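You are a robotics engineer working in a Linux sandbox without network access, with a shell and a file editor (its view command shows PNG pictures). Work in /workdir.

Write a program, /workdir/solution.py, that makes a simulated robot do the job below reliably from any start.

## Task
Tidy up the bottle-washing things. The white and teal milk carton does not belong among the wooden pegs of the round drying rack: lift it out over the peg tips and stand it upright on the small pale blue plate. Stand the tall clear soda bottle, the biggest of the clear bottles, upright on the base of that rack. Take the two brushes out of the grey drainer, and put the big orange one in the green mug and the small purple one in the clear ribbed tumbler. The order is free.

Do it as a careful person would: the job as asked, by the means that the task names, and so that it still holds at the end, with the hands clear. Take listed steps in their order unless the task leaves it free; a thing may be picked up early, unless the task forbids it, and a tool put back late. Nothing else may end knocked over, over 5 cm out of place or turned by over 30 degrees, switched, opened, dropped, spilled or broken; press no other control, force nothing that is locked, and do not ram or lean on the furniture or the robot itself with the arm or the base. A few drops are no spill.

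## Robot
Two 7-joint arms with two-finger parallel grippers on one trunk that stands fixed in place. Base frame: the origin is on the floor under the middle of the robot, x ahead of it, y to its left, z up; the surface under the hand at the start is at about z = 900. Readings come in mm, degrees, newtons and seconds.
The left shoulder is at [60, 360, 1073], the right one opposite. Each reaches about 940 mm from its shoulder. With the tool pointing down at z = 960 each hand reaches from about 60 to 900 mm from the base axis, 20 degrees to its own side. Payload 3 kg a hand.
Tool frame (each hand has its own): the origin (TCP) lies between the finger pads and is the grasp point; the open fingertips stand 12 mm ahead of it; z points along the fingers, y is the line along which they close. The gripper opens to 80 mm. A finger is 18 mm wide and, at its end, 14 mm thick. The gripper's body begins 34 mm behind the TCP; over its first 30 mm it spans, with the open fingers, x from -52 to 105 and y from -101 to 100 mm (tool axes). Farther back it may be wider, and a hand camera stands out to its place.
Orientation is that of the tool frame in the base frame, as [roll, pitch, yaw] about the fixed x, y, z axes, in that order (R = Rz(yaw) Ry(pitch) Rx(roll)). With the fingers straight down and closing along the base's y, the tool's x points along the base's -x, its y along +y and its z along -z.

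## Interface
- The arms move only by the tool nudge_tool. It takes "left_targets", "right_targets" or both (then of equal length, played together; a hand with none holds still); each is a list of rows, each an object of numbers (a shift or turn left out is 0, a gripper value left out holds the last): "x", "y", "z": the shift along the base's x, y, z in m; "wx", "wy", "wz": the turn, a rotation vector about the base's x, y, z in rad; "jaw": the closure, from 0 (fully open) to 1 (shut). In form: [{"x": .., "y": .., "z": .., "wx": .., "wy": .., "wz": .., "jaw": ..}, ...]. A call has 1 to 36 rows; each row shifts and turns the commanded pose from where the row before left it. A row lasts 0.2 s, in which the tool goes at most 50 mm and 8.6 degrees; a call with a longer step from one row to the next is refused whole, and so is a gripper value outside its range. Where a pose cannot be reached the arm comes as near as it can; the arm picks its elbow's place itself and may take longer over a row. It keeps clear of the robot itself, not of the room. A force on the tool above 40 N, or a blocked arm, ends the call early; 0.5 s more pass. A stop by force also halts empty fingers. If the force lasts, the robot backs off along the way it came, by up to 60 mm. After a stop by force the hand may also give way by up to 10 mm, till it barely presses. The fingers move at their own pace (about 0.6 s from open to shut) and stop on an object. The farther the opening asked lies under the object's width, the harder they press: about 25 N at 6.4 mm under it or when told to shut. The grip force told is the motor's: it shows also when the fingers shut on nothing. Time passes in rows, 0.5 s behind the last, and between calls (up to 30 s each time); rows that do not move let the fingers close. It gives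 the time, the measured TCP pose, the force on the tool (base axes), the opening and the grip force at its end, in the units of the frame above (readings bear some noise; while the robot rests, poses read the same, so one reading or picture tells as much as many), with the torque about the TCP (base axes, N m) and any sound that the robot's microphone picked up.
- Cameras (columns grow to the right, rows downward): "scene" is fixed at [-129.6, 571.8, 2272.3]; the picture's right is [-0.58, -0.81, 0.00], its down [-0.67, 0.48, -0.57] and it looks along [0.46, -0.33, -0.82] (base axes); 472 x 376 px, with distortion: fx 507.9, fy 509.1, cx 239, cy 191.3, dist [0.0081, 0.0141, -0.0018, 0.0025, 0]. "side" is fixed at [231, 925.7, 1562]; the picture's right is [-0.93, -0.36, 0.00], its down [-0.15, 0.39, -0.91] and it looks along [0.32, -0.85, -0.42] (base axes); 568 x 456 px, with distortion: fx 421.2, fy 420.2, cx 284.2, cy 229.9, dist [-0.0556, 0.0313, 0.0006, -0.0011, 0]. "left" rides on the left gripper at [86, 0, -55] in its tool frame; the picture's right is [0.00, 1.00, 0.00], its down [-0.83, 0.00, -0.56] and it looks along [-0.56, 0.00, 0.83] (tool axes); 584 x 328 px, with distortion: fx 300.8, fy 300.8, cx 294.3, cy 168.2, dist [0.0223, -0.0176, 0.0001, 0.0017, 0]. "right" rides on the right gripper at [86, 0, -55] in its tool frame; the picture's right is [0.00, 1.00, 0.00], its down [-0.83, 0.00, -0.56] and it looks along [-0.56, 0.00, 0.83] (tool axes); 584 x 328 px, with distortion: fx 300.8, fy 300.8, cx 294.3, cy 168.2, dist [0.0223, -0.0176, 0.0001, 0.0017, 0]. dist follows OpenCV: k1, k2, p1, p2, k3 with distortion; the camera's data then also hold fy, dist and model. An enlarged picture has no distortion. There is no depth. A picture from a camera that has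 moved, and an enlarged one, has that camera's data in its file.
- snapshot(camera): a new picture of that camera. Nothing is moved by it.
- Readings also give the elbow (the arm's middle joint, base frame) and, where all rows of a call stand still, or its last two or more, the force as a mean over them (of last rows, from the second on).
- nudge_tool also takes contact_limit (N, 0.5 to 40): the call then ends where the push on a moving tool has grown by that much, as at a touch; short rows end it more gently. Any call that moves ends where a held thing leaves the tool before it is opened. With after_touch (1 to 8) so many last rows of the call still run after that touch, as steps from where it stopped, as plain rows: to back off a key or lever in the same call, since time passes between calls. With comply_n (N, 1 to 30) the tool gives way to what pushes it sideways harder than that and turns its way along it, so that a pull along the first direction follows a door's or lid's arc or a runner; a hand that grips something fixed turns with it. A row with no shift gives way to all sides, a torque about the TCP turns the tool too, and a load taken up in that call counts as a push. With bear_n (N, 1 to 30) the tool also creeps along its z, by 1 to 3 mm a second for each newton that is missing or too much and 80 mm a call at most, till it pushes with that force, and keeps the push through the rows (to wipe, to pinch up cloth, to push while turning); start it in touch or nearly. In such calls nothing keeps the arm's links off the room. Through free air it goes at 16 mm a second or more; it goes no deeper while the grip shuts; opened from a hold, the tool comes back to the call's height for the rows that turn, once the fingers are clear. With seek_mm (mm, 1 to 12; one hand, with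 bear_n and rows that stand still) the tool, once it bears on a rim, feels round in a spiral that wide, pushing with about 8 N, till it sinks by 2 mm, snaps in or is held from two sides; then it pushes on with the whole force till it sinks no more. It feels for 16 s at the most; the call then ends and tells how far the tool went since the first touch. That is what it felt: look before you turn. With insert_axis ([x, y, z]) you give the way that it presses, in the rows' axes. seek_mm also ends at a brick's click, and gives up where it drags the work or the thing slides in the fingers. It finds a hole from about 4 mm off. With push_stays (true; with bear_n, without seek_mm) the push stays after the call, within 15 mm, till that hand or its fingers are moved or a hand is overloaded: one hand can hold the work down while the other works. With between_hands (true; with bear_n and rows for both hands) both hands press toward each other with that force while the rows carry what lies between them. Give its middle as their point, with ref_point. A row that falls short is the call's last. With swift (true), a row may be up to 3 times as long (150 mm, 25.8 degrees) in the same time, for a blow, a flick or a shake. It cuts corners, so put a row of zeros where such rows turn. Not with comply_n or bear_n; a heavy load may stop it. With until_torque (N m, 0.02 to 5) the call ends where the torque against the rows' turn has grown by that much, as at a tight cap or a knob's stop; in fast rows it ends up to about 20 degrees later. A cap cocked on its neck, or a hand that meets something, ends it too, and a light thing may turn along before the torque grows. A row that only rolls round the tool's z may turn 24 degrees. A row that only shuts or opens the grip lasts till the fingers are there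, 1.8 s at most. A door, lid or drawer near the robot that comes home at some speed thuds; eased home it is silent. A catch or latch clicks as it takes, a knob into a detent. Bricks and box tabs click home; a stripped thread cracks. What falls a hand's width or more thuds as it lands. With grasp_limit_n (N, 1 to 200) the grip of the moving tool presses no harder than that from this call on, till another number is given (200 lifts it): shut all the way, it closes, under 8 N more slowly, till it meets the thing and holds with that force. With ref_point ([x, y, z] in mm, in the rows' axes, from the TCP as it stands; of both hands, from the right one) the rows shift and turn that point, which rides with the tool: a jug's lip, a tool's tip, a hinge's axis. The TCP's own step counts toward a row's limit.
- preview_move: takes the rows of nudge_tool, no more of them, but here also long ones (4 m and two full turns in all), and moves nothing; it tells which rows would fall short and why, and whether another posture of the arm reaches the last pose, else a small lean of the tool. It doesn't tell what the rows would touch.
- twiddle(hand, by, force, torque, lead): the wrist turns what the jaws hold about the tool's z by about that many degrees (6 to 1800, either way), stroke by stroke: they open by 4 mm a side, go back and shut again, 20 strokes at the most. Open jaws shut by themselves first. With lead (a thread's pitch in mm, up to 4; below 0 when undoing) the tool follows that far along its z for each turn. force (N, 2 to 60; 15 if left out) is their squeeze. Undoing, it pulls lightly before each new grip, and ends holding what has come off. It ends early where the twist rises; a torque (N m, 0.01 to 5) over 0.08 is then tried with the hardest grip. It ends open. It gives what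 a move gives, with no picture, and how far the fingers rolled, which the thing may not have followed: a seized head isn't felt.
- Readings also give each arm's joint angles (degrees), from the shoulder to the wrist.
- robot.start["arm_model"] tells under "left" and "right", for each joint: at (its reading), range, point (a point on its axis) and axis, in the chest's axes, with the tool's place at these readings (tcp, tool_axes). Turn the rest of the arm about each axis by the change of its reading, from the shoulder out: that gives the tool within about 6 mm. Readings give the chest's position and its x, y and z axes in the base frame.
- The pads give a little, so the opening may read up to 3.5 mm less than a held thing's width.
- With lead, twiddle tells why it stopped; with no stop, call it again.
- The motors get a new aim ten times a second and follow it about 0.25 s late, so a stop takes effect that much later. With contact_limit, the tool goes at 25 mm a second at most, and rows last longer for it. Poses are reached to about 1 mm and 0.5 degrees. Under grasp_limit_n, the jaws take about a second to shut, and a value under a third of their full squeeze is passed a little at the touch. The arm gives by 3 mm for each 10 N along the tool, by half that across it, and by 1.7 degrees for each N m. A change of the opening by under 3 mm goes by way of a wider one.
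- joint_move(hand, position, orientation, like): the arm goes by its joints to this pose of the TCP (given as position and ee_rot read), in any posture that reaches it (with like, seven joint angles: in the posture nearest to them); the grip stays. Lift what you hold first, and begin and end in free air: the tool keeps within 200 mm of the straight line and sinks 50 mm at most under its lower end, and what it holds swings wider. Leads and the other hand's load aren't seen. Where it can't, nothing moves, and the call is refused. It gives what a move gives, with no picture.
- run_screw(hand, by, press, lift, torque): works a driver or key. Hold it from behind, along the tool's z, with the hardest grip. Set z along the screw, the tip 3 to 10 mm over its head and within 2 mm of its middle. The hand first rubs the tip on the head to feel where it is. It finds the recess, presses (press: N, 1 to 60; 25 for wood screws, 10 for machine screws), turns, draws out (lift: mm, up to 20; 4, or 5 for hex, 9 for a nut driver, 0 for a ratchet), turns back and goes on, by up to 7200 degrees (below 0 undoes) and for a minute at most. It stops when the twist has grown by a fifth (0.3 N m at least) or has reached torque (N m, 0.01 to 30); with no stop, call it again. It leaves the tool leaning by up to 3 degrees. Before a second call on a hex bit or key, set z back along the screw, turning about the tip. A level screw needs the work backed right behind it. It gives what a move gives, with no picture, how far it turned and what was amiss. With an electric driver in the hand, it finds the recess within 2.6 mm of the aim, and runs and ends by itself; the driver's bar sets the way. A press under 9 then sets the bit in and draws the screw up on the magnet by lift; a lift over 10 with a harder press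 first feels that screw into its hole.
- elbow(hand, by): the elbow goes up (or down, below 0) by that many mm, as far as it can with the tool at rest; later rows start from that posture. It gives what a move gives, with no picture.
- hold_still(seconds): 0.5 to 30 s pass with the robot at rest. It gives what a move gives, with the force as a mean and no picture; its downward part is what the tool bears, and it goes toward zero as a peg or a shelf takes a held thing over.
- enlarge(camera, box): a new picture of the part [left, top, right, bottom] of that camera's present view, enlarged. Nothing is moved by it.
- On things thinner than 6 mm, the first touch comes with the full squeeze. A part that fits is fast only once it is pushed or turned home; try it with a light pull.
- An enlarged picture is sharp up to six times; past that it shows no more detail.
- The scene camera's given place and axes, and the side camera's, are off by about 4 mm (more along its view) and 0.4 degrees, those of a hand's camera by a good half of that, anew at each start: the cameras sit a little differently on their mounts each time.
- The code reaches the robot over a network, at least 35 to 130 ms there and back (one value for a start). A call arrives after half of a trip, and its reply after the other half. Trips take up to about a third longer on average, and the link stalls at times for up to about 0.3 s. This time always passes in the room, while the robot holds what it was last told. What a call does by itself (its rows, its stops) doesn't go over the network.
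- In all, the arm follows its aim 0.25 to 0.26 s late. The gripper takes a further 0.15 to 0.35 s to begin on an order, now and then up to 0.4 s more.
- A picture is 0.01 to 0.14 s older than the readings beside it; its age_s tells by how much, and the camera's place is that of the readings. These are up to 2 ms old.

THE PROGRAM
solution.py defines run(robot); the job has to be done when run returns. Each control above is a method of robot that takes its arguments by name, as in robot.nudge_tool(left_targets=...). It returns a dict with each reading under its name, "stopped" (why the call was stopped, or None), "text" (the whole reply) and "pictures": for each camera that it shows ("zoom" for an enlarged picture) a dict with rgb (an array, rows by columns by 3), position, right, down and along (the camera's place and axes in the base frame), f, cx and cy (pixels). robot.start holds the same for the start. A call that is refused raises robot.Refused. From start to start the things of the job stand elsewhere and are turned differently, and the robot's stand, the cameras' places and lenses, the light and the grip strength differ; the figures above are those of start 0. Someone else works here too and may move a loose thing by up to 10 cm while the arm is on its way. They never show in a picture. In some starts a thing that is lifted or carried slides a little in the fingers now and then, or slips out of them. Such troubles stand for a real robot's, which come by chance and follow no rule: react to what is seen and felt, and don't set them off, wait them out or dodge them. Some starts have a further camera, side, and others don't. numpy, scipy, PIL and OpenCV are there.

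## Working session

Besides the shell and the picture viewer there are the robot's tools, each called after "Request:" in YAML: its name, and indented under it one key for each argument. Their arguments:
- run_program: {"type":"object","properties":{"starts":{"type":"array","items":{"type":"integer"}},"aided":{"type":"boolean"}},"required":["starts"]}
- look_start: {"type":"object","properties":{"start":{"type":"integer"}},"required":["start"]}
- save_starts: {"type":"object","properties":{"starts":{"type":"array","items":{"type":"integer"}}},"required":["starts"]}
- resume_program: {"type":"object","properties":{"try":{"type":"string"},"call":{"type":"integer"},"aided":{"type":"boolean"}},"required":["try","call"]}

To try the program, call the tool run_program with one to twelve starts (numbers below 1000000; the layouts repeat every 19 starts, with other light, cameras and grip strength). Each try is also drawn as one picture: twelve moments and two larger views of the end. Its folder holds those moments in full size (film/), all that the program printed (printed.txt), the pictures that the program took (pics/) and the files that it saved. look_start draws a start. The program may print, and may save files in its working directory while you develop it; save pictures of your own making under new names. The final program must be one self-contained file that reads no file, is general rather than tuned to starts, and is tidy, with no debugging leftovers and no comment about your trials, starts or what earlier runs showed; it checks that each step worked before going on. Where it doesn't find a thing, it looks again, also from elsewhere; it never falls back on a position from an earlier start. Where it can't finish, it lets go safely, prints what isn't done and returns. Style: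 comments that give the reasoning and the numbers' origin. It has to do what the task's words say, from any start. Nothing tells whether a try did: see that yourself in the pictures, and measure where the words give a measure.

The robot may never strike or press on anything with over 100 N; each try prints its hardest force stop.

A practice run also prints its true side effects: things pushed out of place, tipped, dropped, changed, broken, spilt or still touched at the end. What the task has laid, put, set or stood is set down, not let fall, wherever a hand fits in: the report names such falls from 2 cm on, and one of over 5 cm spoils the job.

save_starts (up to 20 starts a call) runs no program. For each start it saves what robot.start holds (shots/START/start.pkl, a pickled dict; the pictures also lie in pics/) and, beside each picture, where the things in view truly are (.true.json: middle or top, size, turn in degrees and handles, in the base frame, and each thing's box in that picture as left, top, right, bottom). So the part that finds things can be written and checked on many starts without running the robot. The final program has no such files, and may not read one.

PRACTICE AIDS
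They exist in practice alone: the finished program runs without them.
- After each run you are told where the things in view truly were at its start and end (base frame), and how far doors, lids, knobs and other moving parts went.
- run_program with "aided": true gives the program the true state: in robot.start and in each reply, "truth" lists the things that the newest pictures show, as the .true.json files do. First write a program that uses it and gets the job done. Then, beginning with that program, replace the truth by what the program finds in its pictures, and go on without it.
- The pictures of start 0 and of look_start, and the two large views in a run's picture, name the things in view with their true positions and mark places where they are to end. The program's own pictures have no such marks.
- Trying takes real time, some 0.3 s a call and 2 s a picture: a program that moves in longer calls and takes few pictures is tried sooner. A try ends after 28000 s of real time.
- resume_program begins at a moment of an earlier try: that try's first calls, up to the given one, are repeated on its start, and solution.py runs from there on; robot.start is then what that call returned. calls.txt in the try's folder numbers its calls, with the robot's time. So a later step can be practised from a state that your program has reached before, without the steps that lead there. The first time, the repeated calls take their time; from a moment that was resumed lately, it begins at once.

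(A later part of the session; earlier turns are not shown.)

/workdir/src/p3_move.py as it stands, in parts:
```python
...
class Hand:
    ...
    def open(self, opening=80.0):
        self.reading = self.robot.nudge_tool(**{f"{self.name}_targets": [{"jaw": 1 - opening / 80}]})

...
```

```bash
cd /workdir && cat src/p3_move.py
```

```text
# ------------------------------------------------------------------------------------ moving

class Trouble(Exception):
    """A step has not gone as planned."""


HIT = 5.0  # the cost of touching an obstacle; mere preferences cost up to about 1
# The hand camera in the tool frame, from the robot's description: x right, y down, z along.
CAMERA = pose_of([86, 0, -55], frame([-0.562, 0, 0.827], [0, 1, 0]))
# Balls (x, y, z, radius in the tool frame) that cover the palm, the camera and the last links.
HAND_BALLS = np.array([(0, y, -61, 28) for y in (-75, -38, 0, 38, 75)]
                      + [(0, -70, -85, 30), (0, 70, -85, 30), (-36, 0, -62, 24), (92, 0, -66, 26),
                         (50, 0, -90, 22), (0, 0, -125, 48), (0, 0, -175, 52), (0, 0, -218, 52)])


def crowding(centres, radii, margins, solids):
    """The cost of balls that come nearer to the solids than their margins, or into them."""
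    cost = 0
    for solid in solids:
        lack = np.clip(1 - (solid.distance(centres) - radii) / margins, 0, 3)
        cost = cost + solid.weight * (lack.max(-1) ** 2 + (lack > 1).sum(-1) ** 0.5 * HIT)
    return cost


def backed(poses, distance):
    return shifted(poses, -axis(poses) * distance)


def separation(a, b):
    """How far two tool poses are apart; a degree counts as 2 mm."""
    return (np.linalg.norm(place(a) - place(b), axis=-1)
            + 2 * np.linalg.norm(turn_between(a, b), axis=-1))


class Hand:
    def __init__(self, robot, name, room):
        self.robot, self.name, self.room = robot, name, room
        self.reading = robot.start
        self.side = 1 if name == "left" else -1
        self.shoulder = np.add(robot.start["chest position"],
                               robot.start["arm_model"][name]["point"][0])
        # High in front of its shoulder, a hand is clear of the room and of the other arm.
        self.home = pose_of(self.shoulder + [290, 70 * self.side, 300], frame(-UP, [-1, 0, 0]))
        self.other = None
        self.white = None  # the camera's colour cast, from its first picture of the counter
        self.load, self.hold = None, np.eye(4)  # the thing held, and its pose in the tool frame
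        self.refuge = None  # tool poses above and at a place where the load can be left
        self.shunned = []  # tool poses that have led to trouble

    @property
    def pose(self):
        rotation = Rotation.from_euler("xyz", self.read("ee_rot"), degrees=True)
        return pose_of(self.read("position"), rotation.as_matrix())

    def read(self, what):
        return self.reading[f"{self.name}_{what}"]

    def arm(self, poses):
        """Wrist and elbow, with the elbow up, and the cost of the posture. Sizes are those of
        the arm model: the wrist is 207 mm behind the TCP and 88 mm off the tool's axis, the
        upper arm is 327 mm long and the forearm 393."""
        behind = place(poses) - 207 * axis(poses)
        leftward = unit(np.cross(UP, behind - self.shoulder))
        easy_x = unit(np.cross(leftward, axis(poses)))
        wrist = behind + 88 * easy_x
        reach = np.linalg.norm(wrist - self.shoulder, axis=-1)
        out = unit(wrist - self.shoulder)
        along = np.clip((reach ** 2 + 327 ** 2 - 393 ** 2) / (2 * reach), -327, 327)[..., None]
        elbow = self.shoulder + along * out + np.sqrt(327 ** 2 - along ** 2) * np.cross(out, leftward)
        forearm = unit(wrist - elbow)
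        # About the angles of the last two joints, which end at -33 and 179, and at -209 and 119.
        bend = np.degrees(np.arctan2(-np.sum(forearm * easy_x, -1), np.sum(forearm * axis(poses), -1)))
        roll = self.side * np.degrees(np.arctan2(np.sum(easy_x * axis(poses, 1), -1),
                                                 np.sum(easy_x * axis(poses, 0), -1)))
        sideways = 90 - angle_between(axis(poses), leftward)
        beyond = ((reach < 260) | (reach > 700) | (bend < 0) | (bend > 165)
                  | (roll > 105) | (roll < -165) | (flat_distance(behind, self.shoulder) < 130))
        cost = (HIT * beyond + 0.3 * ((reach - 470) / 220) ** 4 + 0.3 * ((bend - 80) / 75) ** 4
                + 0.15 * (roll / 90) ** 2 + 0.3 * (sideways / 45) ** 2)
        return wrist, elbow, cost

    def solids(self):
        """This arm, as an obstacle to the other one and to its view."""
        pose = self.pose
        wrist, elbow, _ = self.arm(pose)
        forearm = pose_of(elbow, frame(wrist - elbow, UP))
        return [Solid(backed(pose, 105), 71, half=(35, 101)), Solid(backed(pose, 265), 165, 55),
                Solid(backed(pose @ CAMERA, 35), 35, 25), Solid(backed(forearm, 60), 513, 65)]

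    def cost(self, poses, solids, opening=80.0, finger_margin=25.0):
        """How awkward and how cramped the arm is with its tool at each of the poses."""
        wrist, elbow, cost = self.arm(poses)
        fingers = [(0, side * (opening / 2 + out), z, radius) for side in (1, -1)
                   for out, z, radius in ((6, 3, 9), (8, -11, 10), (12, -25, 13))]
        balls = np.vstack([fingers, HAND_BALLS])
        forearm = np.stack([wrist + (elbow - wrist) * share for share in (0, 0.25, 0.5, 1)], -2)
        centres = np.concatenate([transform(poses, balls[:, :3]), forearm], -2)
        radii = np.r_[balls[:, 3], 60, 60, 60, 70]
        margins = np.where(np.arange(len(radii)) < len(fingers), finger_margin, 25.0)
        return (cost + crowding(centres, radii, margins, solids)
                + crowding(centres, radii + 35, 60.0, self.other.solids()))

    def shunning(self, poses):
        """A cost that makes a second attempt differ from a failed one."""
        return sum(np.exp(-(separation(poses, pose) / 80) ** 2) for pose in self.shunned)

    def sweep(self, start, end, shares):
        """Tool poses on the way. A load turns about its foot, so that the foot does not dip."""
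        return between(start @ self.hold, end @ self.hold, shares) @ np.linalg.inv(self.hold)

    def path(self, stops, stride):
        poses = [self.pose]
        for stop in stops:
            degrees = np.linalg.norm(turn_between(poses[-1], stop))
            way = (np.linalg.norm(place(stop @ self.hold) - place(poses[-1] @ self.hold))
                   + np.radians(degrees) * np.linalg.norm(place(self.hold)))
            count = int(max(way / stride, degrees / 8)) + 1  # a row may turn by 8.6 degrees
            poses.extend(self.sweep(poses[-1], stop, np.arange(1, count + 1) / count))
        return np.array(poses)

    def rows(self, poses):
        steps = np.hstack([np.diff(place(poses), axis=0) / 1000,
                           np.radians(turn_between(poses[:-1], poses[1:]))])
        return {f"{self.name}_targets": [dict(zip(("x", "y", "z", "wx", "wy", "wz"), step))
                                         for step in steps.tolist()]}

    def reaches(self, *stops):
        poses = self.path(stops, 45)
        rows = self.rows(poses[np.unique(np.linspace(0, len(poses) - 1, 37).astype(int))])
        return f"{self.name} hand would fall short" not in self.robot.preview_move(**rows)

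    def move(self, *stops, stride=30.0, touch=None):
        """Go straight from stop to stop. With touch (N), end at a contact and tell of it."""
        # The last stop comes twice, to let the arm settle before its pose is read.
        poses = self.path(stops + stops[-1:], 5.0 if touch else stride)
        options = {"contact_limit": touch} if touch else {}
        for first in range(0, len(poses) - 1, 36):
            self.reading = self.robot.nudge_tool(**self.rows(poses[first:first + 37]), **options)
            self.check_load()
            if self.reading["stopped"] and "left the tool" in self.reading["stopped"]:
                return self.move(stops[-1], stride=stride, touch=touch)  # late news of a loss
            if self.reading["stopped"] and not touch:
                raise Trouble(f"the {self.name} arm was stopped: {self.reading['stopped']}")
            if self.reading["stopped"]:
                return True
        return False

    def way_to(self, end):
        """The stops of the best of many ways that draw up or back and then cross, if one is free."""
        solids = self.room.solids(without=[self.load])
        back, up = combinations([0, 60, 130, 220], [0, 50, 120, 220])
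        outs, ins = (shifted(pose, vectors(-back, 0, up)) for pose in (self.pose, end))

        def leg_cost(start, stop):
            poses = self.sweep(start[..., None, :, :], stop[..., None, :, :], np.linspace(0.04, 1, 20))
            cost = self.cost(poses, solids)
            if self.load:
                radius = self.load.radius
                spine = np.outer(np.linspace(radius, self.load.height - radius, 7), UP)
                cost = cost + crowding(transform(poses @ self.hold, spine), radius, 15.0, solids)
            # 50 mm of a cramped way count as much as a cramped pose, and so do 500 mm of any way.
            return separation(start, stop) * (cost.mean(-1) / 50 + 1 / 500), cost.max(-1)

        legs = leg_cost(self.pose, outs[:, None]), leg_cost(outs[:, None], ins), leg_cost(ins, end)
        costs = sum(cost for cost, _ in legs)
        for i, j in zip(*np.unravel_index(np.argsort(costs, axis=None)[:4], costs.shape)):
            if legs[1][1][i, j] < 1.5 * HIT and self.reaches(outs[i], ins[j], end):
                return outs[i], ins[j], end
        return None

    def travel(self, end):
        way = self.way_to(end)
        if not way:
            raise Trouble(f"the {self.name} hand has no free way")
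        self.move(*way, stride=30.0 if self.load else 45.0)

    def go_home(self):
        if separation(self.pose, self.home) > 20:
            self.travel(self.home)
        # The elbow drifts aside as the arm works; at home there is room to put it up again.
        if abs(self.read("joint angles")[2]) > 25:
            self.reading = self.robot.joint_move(
                hand=self.name, position=place(self.home).tolist(), orientation=[180, 0, 180],
                like=[-10, -40, 0, 120, 0, 100, 10])

    def open(self, opening=80.0):
        self.reading = self.robot.nudge_tool(**{f"{self.name}_targets": [{"jaw": 1 - opening / 80}]})

    def seize(self, thing, hold):
        self.open(0.0)
        self.load, self.hold = thing, hold
        self.refuge = shifted(self.pose, UP * thing.lift()), self.pose
        self.check_load()
        if abs(self.read("gripper_width") - thing.width) > 7:
            raise Trouble(f"what the fingers hold is not as wide as the {thing.name}")

    def let_go(self):
        self.open(self.load.opening)
        self.load, self.hold = None, np.eye(4)

    def withdraw(self):
        """Go home with empty fingers; a load is first set down at its refuge."""
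        if self.load:
            try:
                above, end = self.refuge
                if flat_distance(place(self.pose), place(end)) > 10:
                    self.travel(above)
                self.move(shifted(end, -12 * UP), touch=3)
            finally:
                if self.load:
                    self.let_go()
        # Backing along the fingers is the one way that cannot drag what stands between them.
        clear = backed(self.pose, 80)
        if place(self.pose)[2] < COUNTER + 300 and self.cost(clear, self.room.fixtures()) < HIT:
            self.move(clear, stride=15)
        self.go_home()
        if self.read("gripper_width") < 75:
            self.open()

    def carry(self, end):
        """Travel with a load. One that is still near the counter stays there until it is close
        to its goal, since it would topple if it slipped from higher up."""
        foot, goal = place(self.load.pose), place(end @ self.hold)
        way = flat_distance(foot, goal) - 170
        if foot[2] < COUNTER + 30 and tilt(self.load.pose) < 20 and way > 0:
            self.travel(shifted(self.pose, unit((goal - foot) * FLAT) * way))
        self.travel(end)

    def measure_hold(self, views):
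        """See how the load sits now. Between flat pads it can only slide and swing in their plane."""
        thing, tool = self.load, self.pose
        x, z, swing = combinations(np.arange(-24, 25, 4), np.arange(-24, 25, 4), np.arange(-60, 61, 3))
        poses = tool @ pose_of(vectors(x, 0, z), turn([0, 1, 0], swing)) @ self.hold
        freedom = (freedoms(3, 1, 3, 0.3, 2, 0.3).reshape(-1, 2, 3) @ tool[:3, :3].T).reshape(-1, 6)
        pose, quality = best_match(thing.marks, views, poses, freedom, np.linalg.norm(place(self.hold)))
        if quality >= thing.least_score:
            self.hold, thing.pose = np.linalg.inv(tool) @ pose, pose

    def check_load(self):
        """Follow the load; fingers that have shut to under a third of its width have lost it."""
        if self.load and self.read("gripper_width") < self.load.width / 3:
            lost, self.load, self.hold = self.load, None, np.eye(4)
            lost.pose = shifted(lost.pose, UP * (COUNTER - place(lost.pose)[2]))
            raise Trouble(f"the {lost.name} is not between the fingers")
        if self.load:
            self.load.pose = self.pose @ self.hold

    def photograph(self, centre=None, radius=0.0):
        """A view from the hand's camera, enlarged to a ball of the room where that gains much."""
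        lens = self.robot.start["pictures"][self.name]
        size = np.array(lens["rgb"].shape[1::-1])
        if centre is not None:
            ray = transform(np.linalg.inv(self.pose @ CAMERA), centre[None])[0]
            half = lens["f"] * radius / max(ray[2], 1) * size / size[1]
            if half[1] < 0.45 * size[1]:
                middle = np.clip(lens["f"] * ray[:2] / ray[2] + [lens["cx"], lens["cy"]],
                                 half, size - half)
                box = np.r_[middle - half, middle + half].astype(int).tolist()
                reply = self.robot.enlarge(camera=self.name, box=box)
                return View(reply["pictures"]["zoom"], self.white)
        view = View(self.robot.snapshot(camera=self.name)["pictures"][self.name], self.white)
        self.white = view.white
        return view

    def aim(self, things, other_eyes):
        """Go where the camera has a free view of the things, from another side than other eyes."""
        landmarks = np.vstack([thing.landmarks() for thing in things])
        centre = landmarks.mean(0)
        heading, dip, distance = combinations(np.arange(-120, 121, 12), [25, 35, 45, 55, 65],
                                              [330, 430, 550, 700, 850])
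        sights = direction(heading, dip)
        eyes = centre - sights * distance[:, None]
        poses = looking(eyes, sights)
        costs = (self.cost(poses, self.room.solids()) + self.shunning(poses)
                 + HIT * (place(poses)[:, 2] < COUNTER + 330)  # above all that may stand about
                 + (distance / 900) ** 2 + 0.2 * ((dip - 42) / 20) ** 2
                 + separation(poses, self.home) / 2000)
        for eye in other_eyes:
            costs += np.cos(np.radians(np.minimum(1.5 * angle_between(sights, centre - eye), 90)))
        lines = landmarks + (eyes[:, None, None] - landmarks) * np.linspace(0.05, 1, 20)[:, None, None]
        hidden = np.zeros((len(eyes), len(landmarks)), bool)
        for solid in self.room.solids(without=things) + self.other.solids():
            if solid.weight == 1 and solid.radius + solid.half[0] > 10:
                hidden |= (solid.distance(lines) < 8).any(1)
        costs += 2 * hidden.mean(1)
        for _ in range(6):
            best = poses[costs.argmin()]
            way = self.way_to(best)
            if way:
                return self.move(*way, stride=45.0)
            costs += HIT * (separation(poses, best) < 120)


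def looking(eyes, sights):
    """The tool poses that put the camera, hanging under the hand, on these lines of sight."""
    return pose_of(eyes, frame(sights, np.cross(UP, sights))) @ np.linalg.inv(CAMERA)
```

```bash
cd /workdir && cat src/p4_job.py; cat dev_wrap.py; cat mk.sh lg.sh la.sh ed.py
```

```text
# --------------------------------------------------------------------------------------- job

# Hand, camera place, heading and dip of the survey pictures. The places are near the trunk and as
# high as the hands start. Between them the pictures show all of the counter within reach twice.
SURVEY = [("left", (190, 200, 1440), 0, 62), ("right", (190, -260, 1440), -5, 62),
          ("right", (190, -460, 1440), 5, 62), ("left", (370, 170, 1340), 0, 40),
          ("left", (350, 400, 1370), -10, 42), ("right", (350, -180, 1380), 15, 42)]
STRAY = 130.0  # a thing is sought this far round its last place: someone may move it by 100 mm
STAND_OFF = 70.0  # the hand waits this far before a grasp while the thing is looked at again


class Job:
    def __init__(self, robot):
        self.room = Room()
        left, right = self.hands = [Hand(robot, name, self.room) for name in ("left", "right")]
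        left.other, right.other = right, left
        self.overview = []

    def free_hands(self, busy):
        return [hand for hand in self.hands if hand is not busy]

    def survey(self, busy=None):
        """Take new pictures of the whole counter."""
        self.overview = []
        for hand in self.free_hands(busy):
            hand.go_home()
        for name, eye, heading, dip in SURVEY:
            for hand in self.free_hands(busy):
                if hand.name == name:
                    hand.travel(looking(np.array(eye, float), direction(heading, dip)))
                    self.overview.append(hand.photograph())

    def guess(self, thing):
        """Take the best match in the survey pictures as the place to look for a thing."""
        pose, _ = thing.search(self.overview, [170, -720], [self.room.wall - 25, 720])
        thing.pose = thing.pose if pose is None else pose

    def get_bearings(self):
        self.survey()
        self.room.wall = wall_distance(self.overview)
        for thing in self.room.things:
            self.guess(thing)

    def look(self, thing, busy=None):
        """Look at a thing's last place from two sides; tell whether it was seen near there.

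        A busy hand stays where it is. If it is empty, it faces the thing and gives one of the
        views; if it holds something, that is measured too.
        """
        centre, load = thing.landmarks().mean(0), busy and busy.load
        radius = np.ptp(thing.landmarks()[:, 2]) / 2 + STRAY
        views, load_views, viewpoints = [], [], []
        eyes = [place(busy.pose @ CAMERA)] if busy and not load else []
        for hand in self.free_hands(busy) * (2 if load else 1):
            hand.aim([thing, load] if load else [thing], eyes)
            viewpoints.append((hand, hand.pose))
            views.append(hand.photograph(centre, radius))
            eyes.append(views[-1].eye)
            if load:
                load_views.append(hand.photograph(load.middle(), load.height / 2 + 40))
        if busy:
            busy.other.go_home()
            (load_views if load else views).append(busy.photograph())
        if load:
            busy.measure_hold(load_views)
        pose, quality = thing.search(views, centre - STRAY, centre + STRAY)
        if quality >= thing.least_score:
            if load and flat_distance(place(pose), place(thing.pose)) < 12:
                # The goal has not moved, so the earlier view of it, without the load, counts too.
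                pose = shifted(pose, (place(thing.pose) - place(pose)) / 2)
            thing.pose = pose
            return True
        for hand, viewpoint in viewpoints:
            hand.shunned.append(viewpoint)
        return False

    def find(self, thing, busy=None):
        """Look where it was, then from other sides, then all over the counter, place by place."""
        thing.not_at = []
        for attempt in range(6):
            if attempt == 2:
                self.survey(busy)
            if attempt >= 3 and thing.pose is not None:
                thing.not_at.append(thing.landmarks().mean(0))
            if attempt >= 2:
                self.guess(thing)
            if thing.pose is not None and self.look(thing, busy):
                return
        thing.pose = None
        raise Trouble(f"the {thing.name} is not to be seen")

    def end_costs(self, hand, thing, grips):
        """Tool poses for letting go (end poses by grips), the rise above them, and their costs."""
        ends, costs = thing.end_poses()
        tools = ends[:, None] @ grips
        rise = UP * (COUNTER + thing.goal.height + OVER_RIM - place(ends[0])[2])
        solids = self.room.solids(without=[thing])
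        return tools, rise, (costs[:, None] + hand.shunning(tools)
                             + hand.cost(tools, solids, thing.opening, 8.0)
                             + hand.cost(shifted(tools, rise), solids))

    def choose_grasp(self, thing, hands, ready=False):
        """The hand and grasp that leave most room, both for taking the thing and setting it down.

        A hand that is ready before the thing keeps to the grasp nearest to it, if that will do.
        """
        grasps = thing.pose @ spins(thing.symmetry)[:, None] @ thing.grips
        solids = self.room.solids(without=[thing])
        options = []
        for hand in hands:
            costs = (thing.grip_costs + self.end_costs(hand, thing, thing.grips)[2].min(0)
                     + hand.cost(grasps, solids, thing.opening, 8.0) + hand.shunning(grasps)
                     + hand.cost(shifted(grasps, UP * thing.lift()), solids, thing.width, 8.0)
                     + ready * separation(backed(grasps, STAND_OFF), hand.pose) / 50)
            best = np.unravel_index(costs.argmin(), costs.shape)
            options.append((costs[best], hand, grasps[best]))
        cost, hand, grasp = min(options, key=lambda option: option[0])
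        if cost > 4 * HIT:
            raise Trouble(f"there is no room to take hold of the {thing.name}")
        return hand, grasp

    def take(self, thing):
        """Pick a thing up; gives the hand that holds it."""
        self.withdraw()
        hand, grasp = self.choose_grasp(thing, self.hands)
        try:
            for _ in range(4):
                hand.travel(backed(grasp, STAND_OFF))
                self.find(thing, busy=hand)
                _, grasp = self.choose_grasp(thing, [hand], ready=True)
                if separation(backed(grasp, STAND_OFF), hand.pose) < 45:
                    break
            else:
                raise Trouble(f"the {thing.name} does not stay where it was seen")
            hand.open(thing.opening)
            hand.move(backed(grasp, STAND_OFF - 10))
            if hand.move(grasp, touch=4) and separation(hand.pose, grasp) > 9:
                raise Trouble(f"the fingers met something on the way to the {thing.name}")
            hand.seize(thing, np.linalg.inv(grasp) @ thing.pose)
            hand.move(shifted(hand.pose, UP * thing.lift()), stride=15)
        except Trouble:
            hand.shunned.append(grasp)
            raise
        return hand

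    def set_down(self, hand):
        """Carry the load over its goal, look at both, and lower it till it touches."""
        thing, end = hand.load, None
        for _ in range(6):
            tools, rise, costs = self.end_costs(hand, thing, np.linalg.inv(hand.hold)[None])
            looked = end is not None
            if looked:
                costs += separation(shifted(tools, rise), hand.pose) / 50
            end = tools[costs.argmin(), 0]
            above = shifted(end, rise)
            if looked and separation(above, hand.pose) < 60:
                hand.move(above, stride=15)
                # Aim 12 mm too low, so that the touch ends the move and not the estimate.
                hand.move(shifted(end, -12 * UP), touch=3)
                if place(hand.pose)[2] < place(end)[2] + 20:
                    return hand.let_go()
                print(f"The {thing.name} met something on its way down.")
                hand.shunned.append(end)
                hand.move(above, stride=15)
            else:
                hand.carry(above)
            self.find(thing.goal, busy=hand)
        raise Trouble(f"the {thing.name} does not go in")

    def withdraw(self):
        """Bring both hands home, after putting down whatever they still hold."""
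        for hand in self.hands:
            try:
                hand.withdraw()
            except (Trouble, hand.robot.Refused) as trouble:
                print(f"While withdrawing: {trouble}.")

    def tidy(self, thing):
        """Bring a thing to its goal unless it is there; tell whether it was seen there at last."""
        for attempts_left in (4, 3, 2, 1, 0):
            try:
                self.find(thing.goal)
                self.find(thing)
                if thing.is_done() or not attempts_left:
                    return thing.is_done()
                self.set_down(self.take(thing))
            except (Trouble, self.hands[0].robot.Refused) as trouble:
                print(f"Trouble with the {thing.name}: {trouble}.")
            self.withdraw()
            if thing.pose is None or thing.goal.pose is None:
                break
        return False


def run(robot):
    job = Job(robot)
    room = job.room
    job.get_bearings()
    # The orange brush leans over the purple one, and the carton takes the bottle's place.
    for thing in (room.big_brush, room.small_brush, room.carton, room.bottle):
        print(thing.name, "done" if job.tidy(thing) else "NOT done")


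# ---- development wrapper: logs, saves views
import pickle, time as _time, traceback
NAMES={'drying rack':'bottle drying rack','plate':'dessert plate','mug':'green plastic mug','tumbler':'ribbed tumbler','milk carton':'milk carton','soda bottle':'soda bottle','orange brush':'bottle brush','purple brush':'teat brush'}
TR={}; CNT=[0,0,0.]
HELP=False
class Spy:
    def __init__(s,r): s.r=r; s.start=r.start; s.Refused=r.Refused; s.upd(r.start)
    def upd(s,x):
        for t in x.get('truth') or []:
            o=TR.get(t['name'])
            if o and 'tilt' in t and (np.linalg.norm(np.array(o['centre'])-t['centre'])>4 or abs(o['tilt']-t['tilt'])>2): print('      true',t['name'],np.int32(t['centre']),int(t['yaw']),t['tilt'])
            TR[t['name']]=t
    def __getattr__(s,n):
        f=getattr(s.r,n)
        def g(**k):
            x=f(**k); CNT[0]+=1; s.upd(x); CNT[2]=x.get('time',CNT[2])
            if n in('nudge_tool','joint_move'):
                h=k.get('hand') or [a for a in k if 'targets' in a][0][:-8]
                R=Rotation.from_euler('xyz',x[h+'_ee_rot'],degrees=True).as_matrix()
                print('   ',CNT[0],n[0],h[0],'t%.0f'%x['time'],np.int32(x[h+'_position']),'p%d h%d'%(90-angle_between(R[:,2],-UP),heading_of(R[:,2]-R[:,0])),'F',np.round(x[h+'_ft_force']).astype(int),'w',x[h+'_gripper_width'],'q',np.int32(x[h+'_joint angles']),(x['stopped'] or '')[20:70],x.get('heard') or '')
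            if n=='preview_move' and any('short' in a for a in x): print('   ',CNT[0],'SHORT',x['text'][:300])
            return x
        return g
_vi=View.__init__
def _init(s,p,w=None):
    _vi(s,p,w); s.pic=dict(p,white=s.white)
View.__init__=_init
def _err(th,p):
    t=TR.get(NAMES[th.name])
    if p is None: return 'none',99
    m=place(p)+axis(p)*th.height/2
    if not t: return f'at {np.int32(m)} tilt {tilt(p):.0f}',0
    e=m-t['centre']+(direction(t['yaw'])*19 if th.name=='mug' else 0)
    return f'err {e.round().astype(int)} tilt {tilt(p):.0f}/{t["tilt"]}',np.linalg.norm(e)
def _wrap(th):
    f=th.search
    def g(views,low,high):
        t0=_time.process_time(); p,q=f(views,low,high); CNT[1]+=1; txt,e=_err(th,p)
        kind='guess' if high[1]-low[1]>600 else 'look'
        print(' ',kind,CNT[1],th.name,'%.2f'%q,txt,'%.1fs'%(_time.process_time()-t0),'BAD' if kind=='look' and (e>12 or q<th.least_score) else '')
        if kind=='look' or th.name=='tumbler' or CNT[1]>8: pickle.dump(dict(name=th.name,kind=kind,pics=[v.pic for v in views],low=low,high=high,truth=dict(TR),pose=p,q=q,known={o.name:o.pose for o in th.room.things},wall=th.room.wall),open('s%02d.pkl'%CNT[1],'wb'))
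        return p,q
    th.search=g
_ri=Room.__init__
def _rinit(s):
    _ri(s)
    for th in s.things: _wrap(th)
Room.__init__=_rinit
_mh=Hand.measure_hold
_bm=best_match; LAST=[0]
def best_match(*a,**k):
    r=_bm(*a,**k); LAST[0]=r[1]; return r
def _measure(s,views):
    h0=s.hold; _mh(s,views); CNT[1]+=1
    print('  hold',CNT[1],s.load.name,'%.2f'%LAST[0],'before',_err(s.load,s.pose@h0)[0],'after',_err(s.load,s.pose@s.hold)[0],'foot shift',np.int32(place(s.hold)-place(h0)))
    pickle.dump(dict(name=s.load.name,kind='hold',pics=[v.pic for v in views],tool=s.pose,hold=h0,truth=dict(TR),pose=s.pose@s.hold,q=LAST[0]),open('s%02d.pkl'%CNT[1],'wb'))
Hand.measure_hold=_measure
_run=run
def run(robot):
    try: _run(Spy(robot))
    except Exception: print('CRASH',traceback.format_exc())
    print(' '*3000)
cd /workdir; if [ "$1" = final ]; then cat src/p[0-4]*.py > solution.py; else cat src/p[0-4]*.py dev_wrap.py > solution.py; fi; python -c "import ast;ast.parse(open('solution.py').read())"; wc -l solution.py
# usage: lg.sh RUNDIR  (perception lines only)
grep -v '^    [0-9]* [nj] ' /workdir/runs/$1/printed.txt | sed 's/  */ /g' | cut -c1-200
sed 's/  */ /g; s/\[ /[/g' /workdir/runs/$1/printed.txt | cut -c1-190
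def edit(name,*pairs):
    import glob
    p=glob.glob(f'/workdir/src/{name}*.py')[0]; s=open(p).read()
    for a,b in zip(pairs[::2],pairs[1::2]):
        if isinstance(a,tuple):
            i=s.index(a[0]); j=s.index(a[1],i) if a[1] else len(s); s=s[:i]+b+s[j:]
        else:
            assert s.count(a)==1,(s.count(a),a); s=s.replace(a,b)
    open(p,'w').write(s)
```

View /workdir/start0/pics/000_side.png

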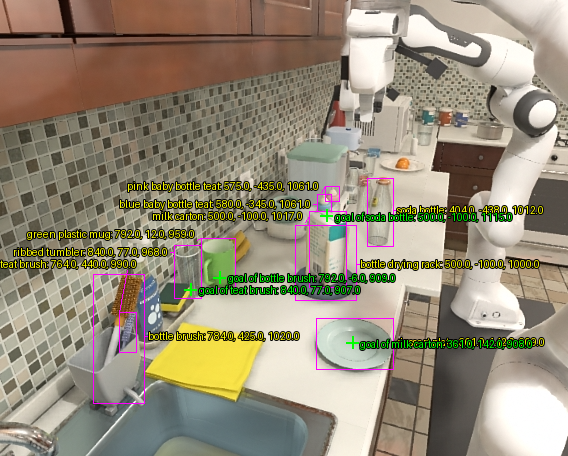

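```bash
cd /workdir && ls runs | tail -15; ls runs/013_start2; sh la.sh 013_start2 | tail -75
```

```text
011_start2
011_start3
011_start7
012_start0
012_start13
013_start10
013_start11
013_start12
013_start14
013_start15
013_start16
013_start17
013_start2
013_start3
013_start9
calls.txt
film
film.png
pics
printed.txt
s06.pkl
s09.pkl
s10.pkl
s11.pkl
s12.pkl
s13.pkl
s14.pkl
s15.pkl
s16.pkl
s17.pkl
s18.pkl
s19.pkl
s20.pkl
s21.pkl
s22.pkl
s23.pkl
s24.pkl
s25.pkl
s26.pkl
s27.pkl
s28.pkl
s29.pkl
s30.pkl
s31.pkl
s32.pkl
s33.pkl
s34.pkl
s35.pkl
s36.pkl
s37.pkl
s38.pkl
s39.pkl
s40.pkl
solution.py
 203 n r t312 [353 -60 1279] p79 h59 F [1 0 0] w 79.8 q [25 -31 13 120 11 80 -23] 
 look 29 milk carton 0.66 err [-6 -8 4] tilt 0/0 0.9s 
milk carton done
 206 n l t316 [522 89 1235] p69 h-71 F [0 0 0] w 79.8 q [25 -13 0 114 16 65 -51] 
 209 n r t318 [409 -235 1277] p78 h24 F [1 0 0] w 79.8 q [11 -39 4 127 4 80 -8] 
 look 30 drying rack 0.71 err [1 0 0] tilt 0/0 0.5s 
 212 n l t321 [463 -28 1319] p68 h-83 F [1 -1 0] w 79.8 q [31 -7 6 96 16 76 -47] 
 215 n r t324 [291 -376 1289] p79 h0 F [0 1 0] w 79.8 q [0 -62 -2 136 -2 95 -1] 
 look 31 soda bottle 0.58 err [0 0 0] tilt 0/0 0.3s 
 218 n l t328 [350 430 1371] p89 h0 F [0 0 1] w 79.8 q [2 -38 -8 108 -5 109 -6] 
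 220 n r t330 [349 -429 1373] p89 h0 F [0 0 0] w 79.8 q [0 -37 -7 107 -4 109 -6] 
 222 n r t333 [482 -378 1178] p75 h0 F [0 0 0] w 79.8 q [2 -33 -4 139 -2 59 0] 
 224 n l t337 [474 -125 1249] p69 h-84 F [1 -1 1] w 79.8 q [31 4 15 92 12 67 -40] 
 227 n l t341 [349 428 1373] p89 h0 F [-1 0 0] w 79.8 q [1 -37 -7 107 -4 109 -6] 
 look 32 soda bottle 0.61 err [0 1 0] tilt 0/0 0.3s 
 229 n r t342 [482 -377 1177] p75 h0 F [1 -1 0] w 79.8 q [2 -33 -4 139 -2 59 0] 
 230 n r t343 [485 -376 1168] p74 h0 F [0 0 1] w 79.8 q [2 -33 -4 140 -2 57 0] 
 231 n r t346 [501 -377 1110] p74 h0 F [1 0 0] w 79.8 q [2 -28 -4 145 -2 47 0] 
 232 n r t348 [501 -377 1110] p74 h0 F [0 0 0] w 38.2 q [2 -28 -4 145 -2 47 0] 
 true soda bottle [502 -377 1027] -73 0
 233 n r t350 [502 -377 1125] p74 h0 F [0 1 -1] w 38.2 q [2 -28 -4 143 -2 50 0] 
 true soda bottle [532 -305 1028] -73 0
 235 n r t352 [532 -305 1125] p74 h0 F [0 0 0] w 38.2 q [5 -22 1 138 -1 49 7] 
 true soda bottle [636 -279 936] -90 90
 237 n r t355 [522 -246 1279] p75 h7 F [-1 0 0] w 0.0 q [8 -23 4 116 0 72 5] ight hand): the held thing left the tool; the comm thud
Trouble with the soda bottle: the soda bottle is not between the fingers.
 239 n r t357 [348 -429 1372] p89 h0 F [1 0 0] w 0.0 q [2 -38 -8 107 -5 109 -6] 
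 240 n r t359 [348 -429 1372] p89 h0 F [0 0 0] w 79.9 q [2 -38 -8 107 -5 109 -6] 
 242 n l t363 [461 6 1276] p79 h-47 F [0 0 0] w 79.8 q [20 -11 18 103 5 76 -10] 
 245 n r t366 [461 -306 1275] p79 h47 F [-1 0 0] w 79.9 q [18 -32 -10 121 1 81 -38] 
 look 33 drying rack 0.70 err [1 1 0] tilt 0/0 0.6s 
 248 n l t369 [406 -87 1248] p69 h-59 F [0 0 -1] w 79.8 q [25 -12 23 111 9 60 -13] 
 251 n r t371 [342 -390 1290] p79 h24 F [0 -1 1] w 79.9 q [7 -53 -9 132 -2 90 -23] 
 look 34 soda bottle 0.42 err [-4 -1 2] tilt 90/90 1.3s 
 254 n l t376 [348 429 1373] p89 h0 F [1 -1 0] w 79.8 q [2 -38 -8 107 -5 109 -6] 
 256 n r t379 [349 -429 1372] p89 h0 F [1 -1 0] w 79.9 q [0 -37 -6 107 -4 109 -7] 
 257 SHORT right hand would fall short: row 15, 16 (row 15: the arm is stretched; short by 12.0 mm and 0.0 degrees; no clear posture reaches the last pose from here; it does with the tool tu
 258 SHORT right hand would fall short: row 16, 17 (row 16: the arm is stretched; short by 13.0 mm and 0.0 degrees; no clear posture reaches the last pose from here; it does with the tool tu
 259 SHORT right hand would fall short: row 14, 15 (row 14: the arm is stretched; short by 29.0 mm and 0.0 degrees; no clear posture reaches the last pose from here; it does with the tool tu
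 260 SHORT right hand would fall short: row 16, 17 (row 16: the arm is stretched; short by 29.0 mm and 0.0 degrees; no clear posture reaches the last pose from here; it does with the tool tu
Trouble with the soda bottle: the right hand has no free way.
 262 n l t383 [461 8 1276] p79 h-47 F [0 0 0] w 79.8 q [21 -11 17 103 5 76 -10] 
 265 n r t386 [460 -304 1276] p79 h48 F [0 0 0] w 79.9 q [15 -32 -8 121 2 81 -39] 
 look 35 drying rack 0.70 err [1 1 0] tilt 0/0 0.4s 
 268 n l t388 [409 -19 1231] p69 h-48 F [-2 -1 -1] w 79.8 q [24 -21 19 122 10 57 -8] 
 271 n r t391 [514 -374 1235] p89 h36 F [0 0 0] w 79.9 q [10 -19 -10 115 -3 83 -34] 
 look 36 soda bottle 0.44 err [-1 1 2] tilt 90/90 1.4s 
 274 n l t396 [350 428 1374] p89 h0 F [1 0 1] w 79.8 q [3 -37 -8 107 -5 109 -5] 
 276 n r t398 [349 -431 1373] p89 h0 F [0 0 0] w 79.9 q [1 -37 -7 107 -5 110 -6] 
 277 SHORT right hand would fall short: row 15, 16 (row 15: the arm is stretched; short by 17.0 mm and 0.0 degrees; no clear posture reaches the last pose from here; it does with the tool tu
 278 SHORT right hand would fall short: row 16, 17 (row 16: the arm is stretched; short by 17.0 mm and 0.0 degrees; no clear posture reaches the last pose from here; it does with the tool tu
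 279 SHORT right hand would fall short: row 14, 15 (row 14: the arm is stretched; short by 35.0 mm and 0.0 degrees; no clear posture reaches the last pose from here; it does with the tool tu
 280 SHORT right hand would fall short: row 16, 17 (row 16: the arm is stretched; short by 36.0 mm and 0.0 degrees; no clear posture reaches the last pose from here; it does with the tool tu
Trouble with the soda bottle: the right hand has no free way.
 282 n l t402 [460 6 1274] p79 h-48 F [0 0 0] w 79.8 q [22 -11 16 103 5 76 -9] 
 285 n r t406 [459 -304 1275] p79 h48 F [0 0 0] w 79.9 q [18 -32 -9 121 1 81 -38] 
 look 37 drying rack 0.70 err [1 0 0] tilt 0/0 0.7s 
 288 n l t408 [411 -16 1232] p69 h-47 F [-1 -1 1] w 79.8 q [25 -21 18 122 9 57 -7] 
 291 n r t411 [518 -372 1235] p89 h35 F [-1 0 0] w 79.9 q [13 -19 -12 114 -3 83 -34] 
 look 38 soda bottle 0.46 err [-1 1 2] tilt 90/90 1.3s 
 294 n l t416 [350 430 1373] p89 h0 F [0 0 0] w 79.8 q [5 -38 -9 107 -6 109 -4] 
 296 n r t418 [349 -428 1372] p89 h0 F [2 0 0] w 79.9 q [2 -37 -8 108 -5 109 -5] 
 297 SHORT right hand would fall short: row 15, 16 (row 15: the arm is stretched; short by 17.0 mm and 0.0 degrees; no clear posture reaches the last pose from here; it does with the tool tu
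 298 SHORT right hand would fall short: row 16, 17 (row 16: the arm is stretched; short by 17.0 mm and 0.0 degrees; no clear posture reaches the last pose from here; it does with the tool tu
 299 SHORT right hand would fall short: row 14, 15 (row 14: the arm is stretched; short by 35.0 mm and 0.0 degrees; no clear posture reaches the last pose from here; it does with the tool tu
 300 SHORT right hand would fall short: row 16, 17 (row 16: the arm is stretched; short by 37.0 mm and 0.0 degrees; no clear posture reaches the last pose from here; it does with the tool tu
Trouble with the soda bottle: the right hand has no free way.
 302 n l t423 [459 5 1275] p79 h-48 F [0 0 0] w 79.8 q [24 -11 15 103 4 77 -9] 
 305 n r t426 [461 -305 1277] p79 h48 F [1 0 0] w 79.9 q [18 -32 -10 121 1 82 -38] 
 look 39 drying rack 0.70 err [1 0 0] tilt 0/0 0.5s 
 308 n l t428 [411 -17 1232] p69 h-48 F [0 1 0] w 79.8 q [26 -21 17 122 9 57 -7] 
 311 n r t430 [516 -372 1236] p88 h35 F [0 1 0] w 79.9 q [13 -19 -12 115 -3 83 -33] 
 look 40 soda bottle 0.45 err [-1 2 2] tilt 90/90 1.1s 
soda bottle NOT done
 
```

```bash
cd /workdir && python - <<'E'
import json,glob
for s in range(19):
    T={}
    for f in glob.glob(f'shots/{s}/pics/*.true.json'):
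        d=json.load(open(f))
        for t in (d if isinstance(d,list) else d.get('things',d)):
            T[t['name']]=t
    print(s,' '.join(f"{k}({T[n]['centre'][0]:.0f},{T[n]['centre'][1]:.0f})" for k,n in [('rack','bottle drying rack'),('plate','dessert plate'),('mug','green plastic mug'),('tum','ribbed tumbler'),('soda','soda bottle'),('or','bottle brush'),('pu','teat brush')] if n in T), 'yaw',T['milk carton']['yaw'])
    if s==0:
        for n,t in T.items(): print('    ',n,t.get('centre') or t.get('top'),t.get('size'))
E
```

```text
0 rack(500,-100) plate(361,142) mug(792,12) tum(840,77) soda(404,-438) or(784,425) pu(764,440) yaw -37.0
     milk carton [500.0, -100.0, 1017.0] [92.0, 60.0, 190.0]
     dessert plate [361.0, 142.0, 909.0] [176.0, 176.0, 19.0]
     soda bottle [404.0, -438.0, 1012.0] [76.0, 72.0, 225.0]
     bottle drying rack [500.0, -100.0, 1000.0] [176.0, 173.0, 200.0]
     bottle brush [784.0, 425.0, 1020.0] [19.0, 19.0, 245.0]
     green plastic mug [792.0, 12.0, 959.0] [131.0, 92.0, 118.0]
     teat brush [764.0, 440.0, 990.0] [9.0, 9.0, 170.0]
     ribbed tumbler [840.0, 77.0, 968.0] [68.0, 68.0, 135.0]
     blue baby bottle teat [580.0, -345.0, 1061.0] [47.0, 47.0, 49.0]
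     pink baby bottle teat [575.0, -435.0, 1061.0] [47.0, 47.0, 49.0]
1 rack(500,-100) plate(414,244) mug(792,13) tum(683,21) soda(279,-314) or(784,425) pu(764,440) yaw -37.0
2 rack(600,-150) plate(463,118) mug(892,-38) tum(758,-82) soda(501,-377) or(884,375) pu(864,390) yaw -37.0
3 rack(550,-150) plate(442,139) mug(842,-37) tum(743,38) soda(350,-515) or(834,375) pu(814,390) yaw -37.0
4 rack(500,-200) plate(414,80) mug(792,-87) tum(608,-20) soda(301,-349) or(784,325) pu(764,340) yaw -37.0
5 rack(500,-200) plate(413,119) mug(792,-87) tum(696,43) soda(424,-562) or(784,325) pu(764,340) yaw -37.0
6 rack(550,-150) plate(420,156) mug(842,-38) tum(776,90) soda(385,-477) or(834,375) pu(814,390) yaw -37.0
7 rack(550,-150) plate(479,140) mug(842,-38) tum(890,27) soda(341,-397) or(834,375) pu(814,390) yaw -37.0
8 rack(550,-150) plate(402,71) mug(842,-38) tum(890,27) soda(343,-473) or(834,375) pu(814,390) yaw -37.0
9 rack(600,-150) plate(515,205) mug(892,-37) tum(778,-43) soda(495,-454) or(884,375) pu(864,390) yaw -37.0
10 rack(600,-100) plate(530,123) mug(892,13) tum(751,26) soda(330,-441) or(884,425) pu(864,440) yaw -37.0
11 rack(500,-200) plate(402,158) mug(792,-88) tum(840,-23) soda(263,-452) or(784,325) pu(764,340) yaw -37.0
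12 rack(500,-150) plate(426,114) mug(792,-38) tum(670,6) soda(300,-297) or(784,375) pu(764,390) yaw -37.0
13 rack(600,-200) plate(463,43) mug(892,-87) tum(827,28) soda(469,-373) or(884,325) pu(864,340) yaw -37.0
14 rack(550,-150) plate(450,139) mug(842,-38) tum(890,27) soda(429,-404) or(834,375) pu(814,390) yaw -37.0
15 rack(550,-150) plate(455,118) mug(842,-37) tum(727,-18) soda(425,-527) or(834,375) pu(814,390) yaw -37.0
16 rack(600,-100) plate(518,272) mug(892,12) tum(940,77) soda(386,-433) or(884,425) pu(864,440) yaw -37.0
17 rack(500,-100) plate(411,121) mug(792,12) tum(684,88) soda(391,-300) or(784,425) pu(764,440) yaw -37.0
18 rack(550,-150) plate(469,122) mug(842,-37) tum(890,27) soda(444,-345) or(834,375) pu(814,390) yaw -37.0
```

```bash
cd /workdir && for r in 013_start9 013_start17; do sh la.sh $r | grep -n -B4 -A4 -i 'blocked\|passed its' | cut -c1-170; echo ======; done; sed -n 1,80p lib_dev.py
```

```text
33- true bottle brush [885 378 1152] -85 40
34- 51 n l t92 [884 324 1215] p41 h-39 F [1 0 -1] w 18.1 q [-5 28 9 78 4 25 -56] 
35- true bottle brush [878 -24 1150] -66 23
36- 53 n l t100 [891 5 1226] p25 h-9 F [-1 0 -1] w 18.1 q [20 46 4 54 7 15 12] 
37: 55 n r t104 [743 -191 1238] p59 h59 F [0 -1 1] w 80.0 q [30 15 -26 82 34 66 -62] ight hand): the arm was blocked; the commanded pos 
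38:Trouble with the orange brush: the right arm was stopped: stopped in row 15 (right hand): the arm was blocked; the commanded pose is now the measured one.
39- true bottle brush [883 379 1153] -85 40
40- true ribbed tumbler [770 -39 968] 166 0
41- 57 n l t112 [883 326 1216] p41 h-39 F [0 0 0] w 18.1 q [-6 28 11 78 3 26 -55] 
42- true bottle brush [885 378 1025] -84 40
--
67- true bottle brush [887 382 1149] -91 38
68- 93 n l t176 [888 330 1215] p39 h-30 F [0 0 0] w 17.9 q [-8 28 13 78 -15 23 -34] 
69- true bottle brush [882 -29 1147] -77 24
70- 95 n l t184 [889 3 1223] p25 h-9 F [0 0 -1] w 18.1 q [14 47 14 55 -6 14 20] 
71: 97 n r t188 [746 -193 1235] p59 h60 F [0 -1 -1] w 80.0 q [39 18 -39 80 39 69 -65] ight hand): the force on the tool passed its limit 
72:Trouble with the orange brush: the right arm was stopped: stopped in row 15 (right hand): the force on the tool passed its limit at 40 N (the readings are from after t
73- true bottle brush [884 381 1151] -90 38
74- 99 n l t196 [886 329 1217] p39 h-30 F [0 0 0] w 18.1 q [-7 28 12 78 -15 23 -34] 
75- true bottle brush [886 382 1020] -91 38
76- 100 n l t202 [886 329 1086] p39 h-30 F [0 -1 1] w 18.1 q [-4 34 6 88 -19 7 -28] eft hand): the force on the tool changed by as muc 
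--
97- true bottle brush [886 384 1154] -93 38
98- 135 n l t260 [885 333 1217] p41 h-37 F [0 1 0] w 18.1 q [-17 30 24 77 -13 26 -44] 
99- true bottle brush [880 -26 1149] -70 24
100- 137 n l t269 [891 4 1223] p25 h-9 F [0 -1 0] w 17.8 q [13 47 17 54 -9 15 22] 
101: 139 n r t272 [752 -191 1232] p59 h60 F [-1 0 0] w 80.0 q [50 26 -57 77 50 75 -69] ight hand): the arm was blocked; the commanded pos 
102:Trouble with the orange brush: the right arm was stopped: stopped in row 15 (right hand): the arm was blocked; the commanded pose is now the measured one.
103- true bottle brush [886 387 1151] -89 39
104- 141 n l t280 [886 335 1213] p41 h-37 F [0 0 -1] w 17.8 q [-19 30 26 77 -15 26 -43] 
105- true bottle brush [885 383 1023] -89 39
106- 142 n l t287 [885 331 1085] p41 h-37 F [-1 0 0] w 17.8 q [-16 35 21 87 -19 10 -39] eft hand): the force on the tool changed by as muc 
======
34- 51 n l t90 [786 374 1220] p49 h-47 F [0 -1 0] w 17.4 q [9 11 -13 95 27 38 -80] 
35- true bottle brush [769 -21 1150] -86 26
36- 53 n l t97 [761 -56 1222] p37 h-47 F [0 0 -2] w 17.4 q [20 25 11 83 -19 20 -13] 
37- 55 n r t100 [582 -248 1274] p59 h47 F [0 0 0] w 80.1 q [39 -21 -27 117 9 56 -40] 
38: 59 n r t103 [604 -230 1231] p59 h84 F [1 0 0] w 80.1 q [53 -7 -46 105 25 74 -83] ght hand): the arm was blocked; the commanded pose 
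39:Trouble with the orange brush: the right arm was stopped: stopped in row 9 (right hand): the arm was blocked; the commanded pose is now the measured one.
40- true bottle brush [785 426 1159] -90 38
41- 61 n l t110 [786 374 1222] p49 h-47 F [0 0 0] w 17.4 q [7 11 -11 95 26 37 -79] 
42- true bottle brush [787 425 1020] -91 38
43- 62 n l t116 [787 374 1082] p50 h-48 F [0 0 1] w 17.4 q [4 17 -5 105 39 23 -93] eft hand): the force on the tool changed by as muc 
======
import pickle, json, glob
import numpy as np
def truth(s):
    th={}
    for f in glob.glob(f'/workdir/shots/{s}/pics/*.true.json'):
        for t in json.load(open(f))['things']: th[t['name']]=t
    return th
def start(s): return pickle.load(open(f'/workdir/shots/{s}/start.pkl','rb'))
import cv2
def mont(ims,nc,out=None,scale=1):
    h=max(i.shape[0] for i in ims); w=max(i.shape[1] for i in ims)
    nr=(len(ims)+nc-1)//nc
    M=np.zeros((nr*h,nc*w,3),np.uint8)
    for i,im in enumerate(ims):
        if im.ndim==2: im=np.dstack([im]*3)
        M[i//nc*h:i//nc*h+im.shape[0],i%nc*w:i%nc*w+im.shape[1]]=im
    if scale!=1: M=cv2.resize(M,None,fx=scale,fy=scale,interpolation=cv2.INTER_AREA if scale<1 else cv2.INTER_CUBIC)
    cv2.imwrite(out or '/workdir/v/m.png',M[...,::-1])
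def ld(f): return pickle.load(open(f,'rb'))
def proj(p,X):
    d=np.asarray(X,float)-p['position']
    z=d@p['along']; a=d@p['right']/z; b=d@p['down']/z
    if 'dist' in p:
        k1,k2,p1,p2,k3=p['dist']; r=a*a+b*b; g=1+k1*r+k2*r*r
        a,b=a*g+2*p1*a*b+p2*(r+2*a*a), b*g+p1*(r+2*b*b)+2*p2*a*b
    return np.stack([a*p['f']+p['cx'],b*p.get('fy',p['f'])+p['cy']],-1)
def ray(p,u,v):
    K=np.array([[p['f'],0,p['cx']],[0,p.get('fy',p['f']),p['cy']],[0,0,1]])
    a,b=cv2.undistortPoints(np.array([[[u,v]]],float),K,np.array(p.get('dist',np.zeros(5)),float))[0,0]
    d=p['along']+a*p['right']+b*p['down']; return d/np.linalg.norm(d)
def tri(*obs):
    A=np.zeros((3,3));b=np.zeros(3)
    for p,u,v in obs:
        d=ray(p,u,v);M=np.eye(3)-np.outer(d,d);A+=M;b+=M@p['position']
    X=np.linalg.solve(A,b)
    return X.round(1),[np.linalg.norm(np.cross(X-p['position'],ray(p,u,v))).round(1) for p,u,v in obs]
def onplane(p,u,v,ax,val):
    d=ray(p,u,v); return (p['position']+d*(val-p['position'][ax])/d[ax]).round(1)
```

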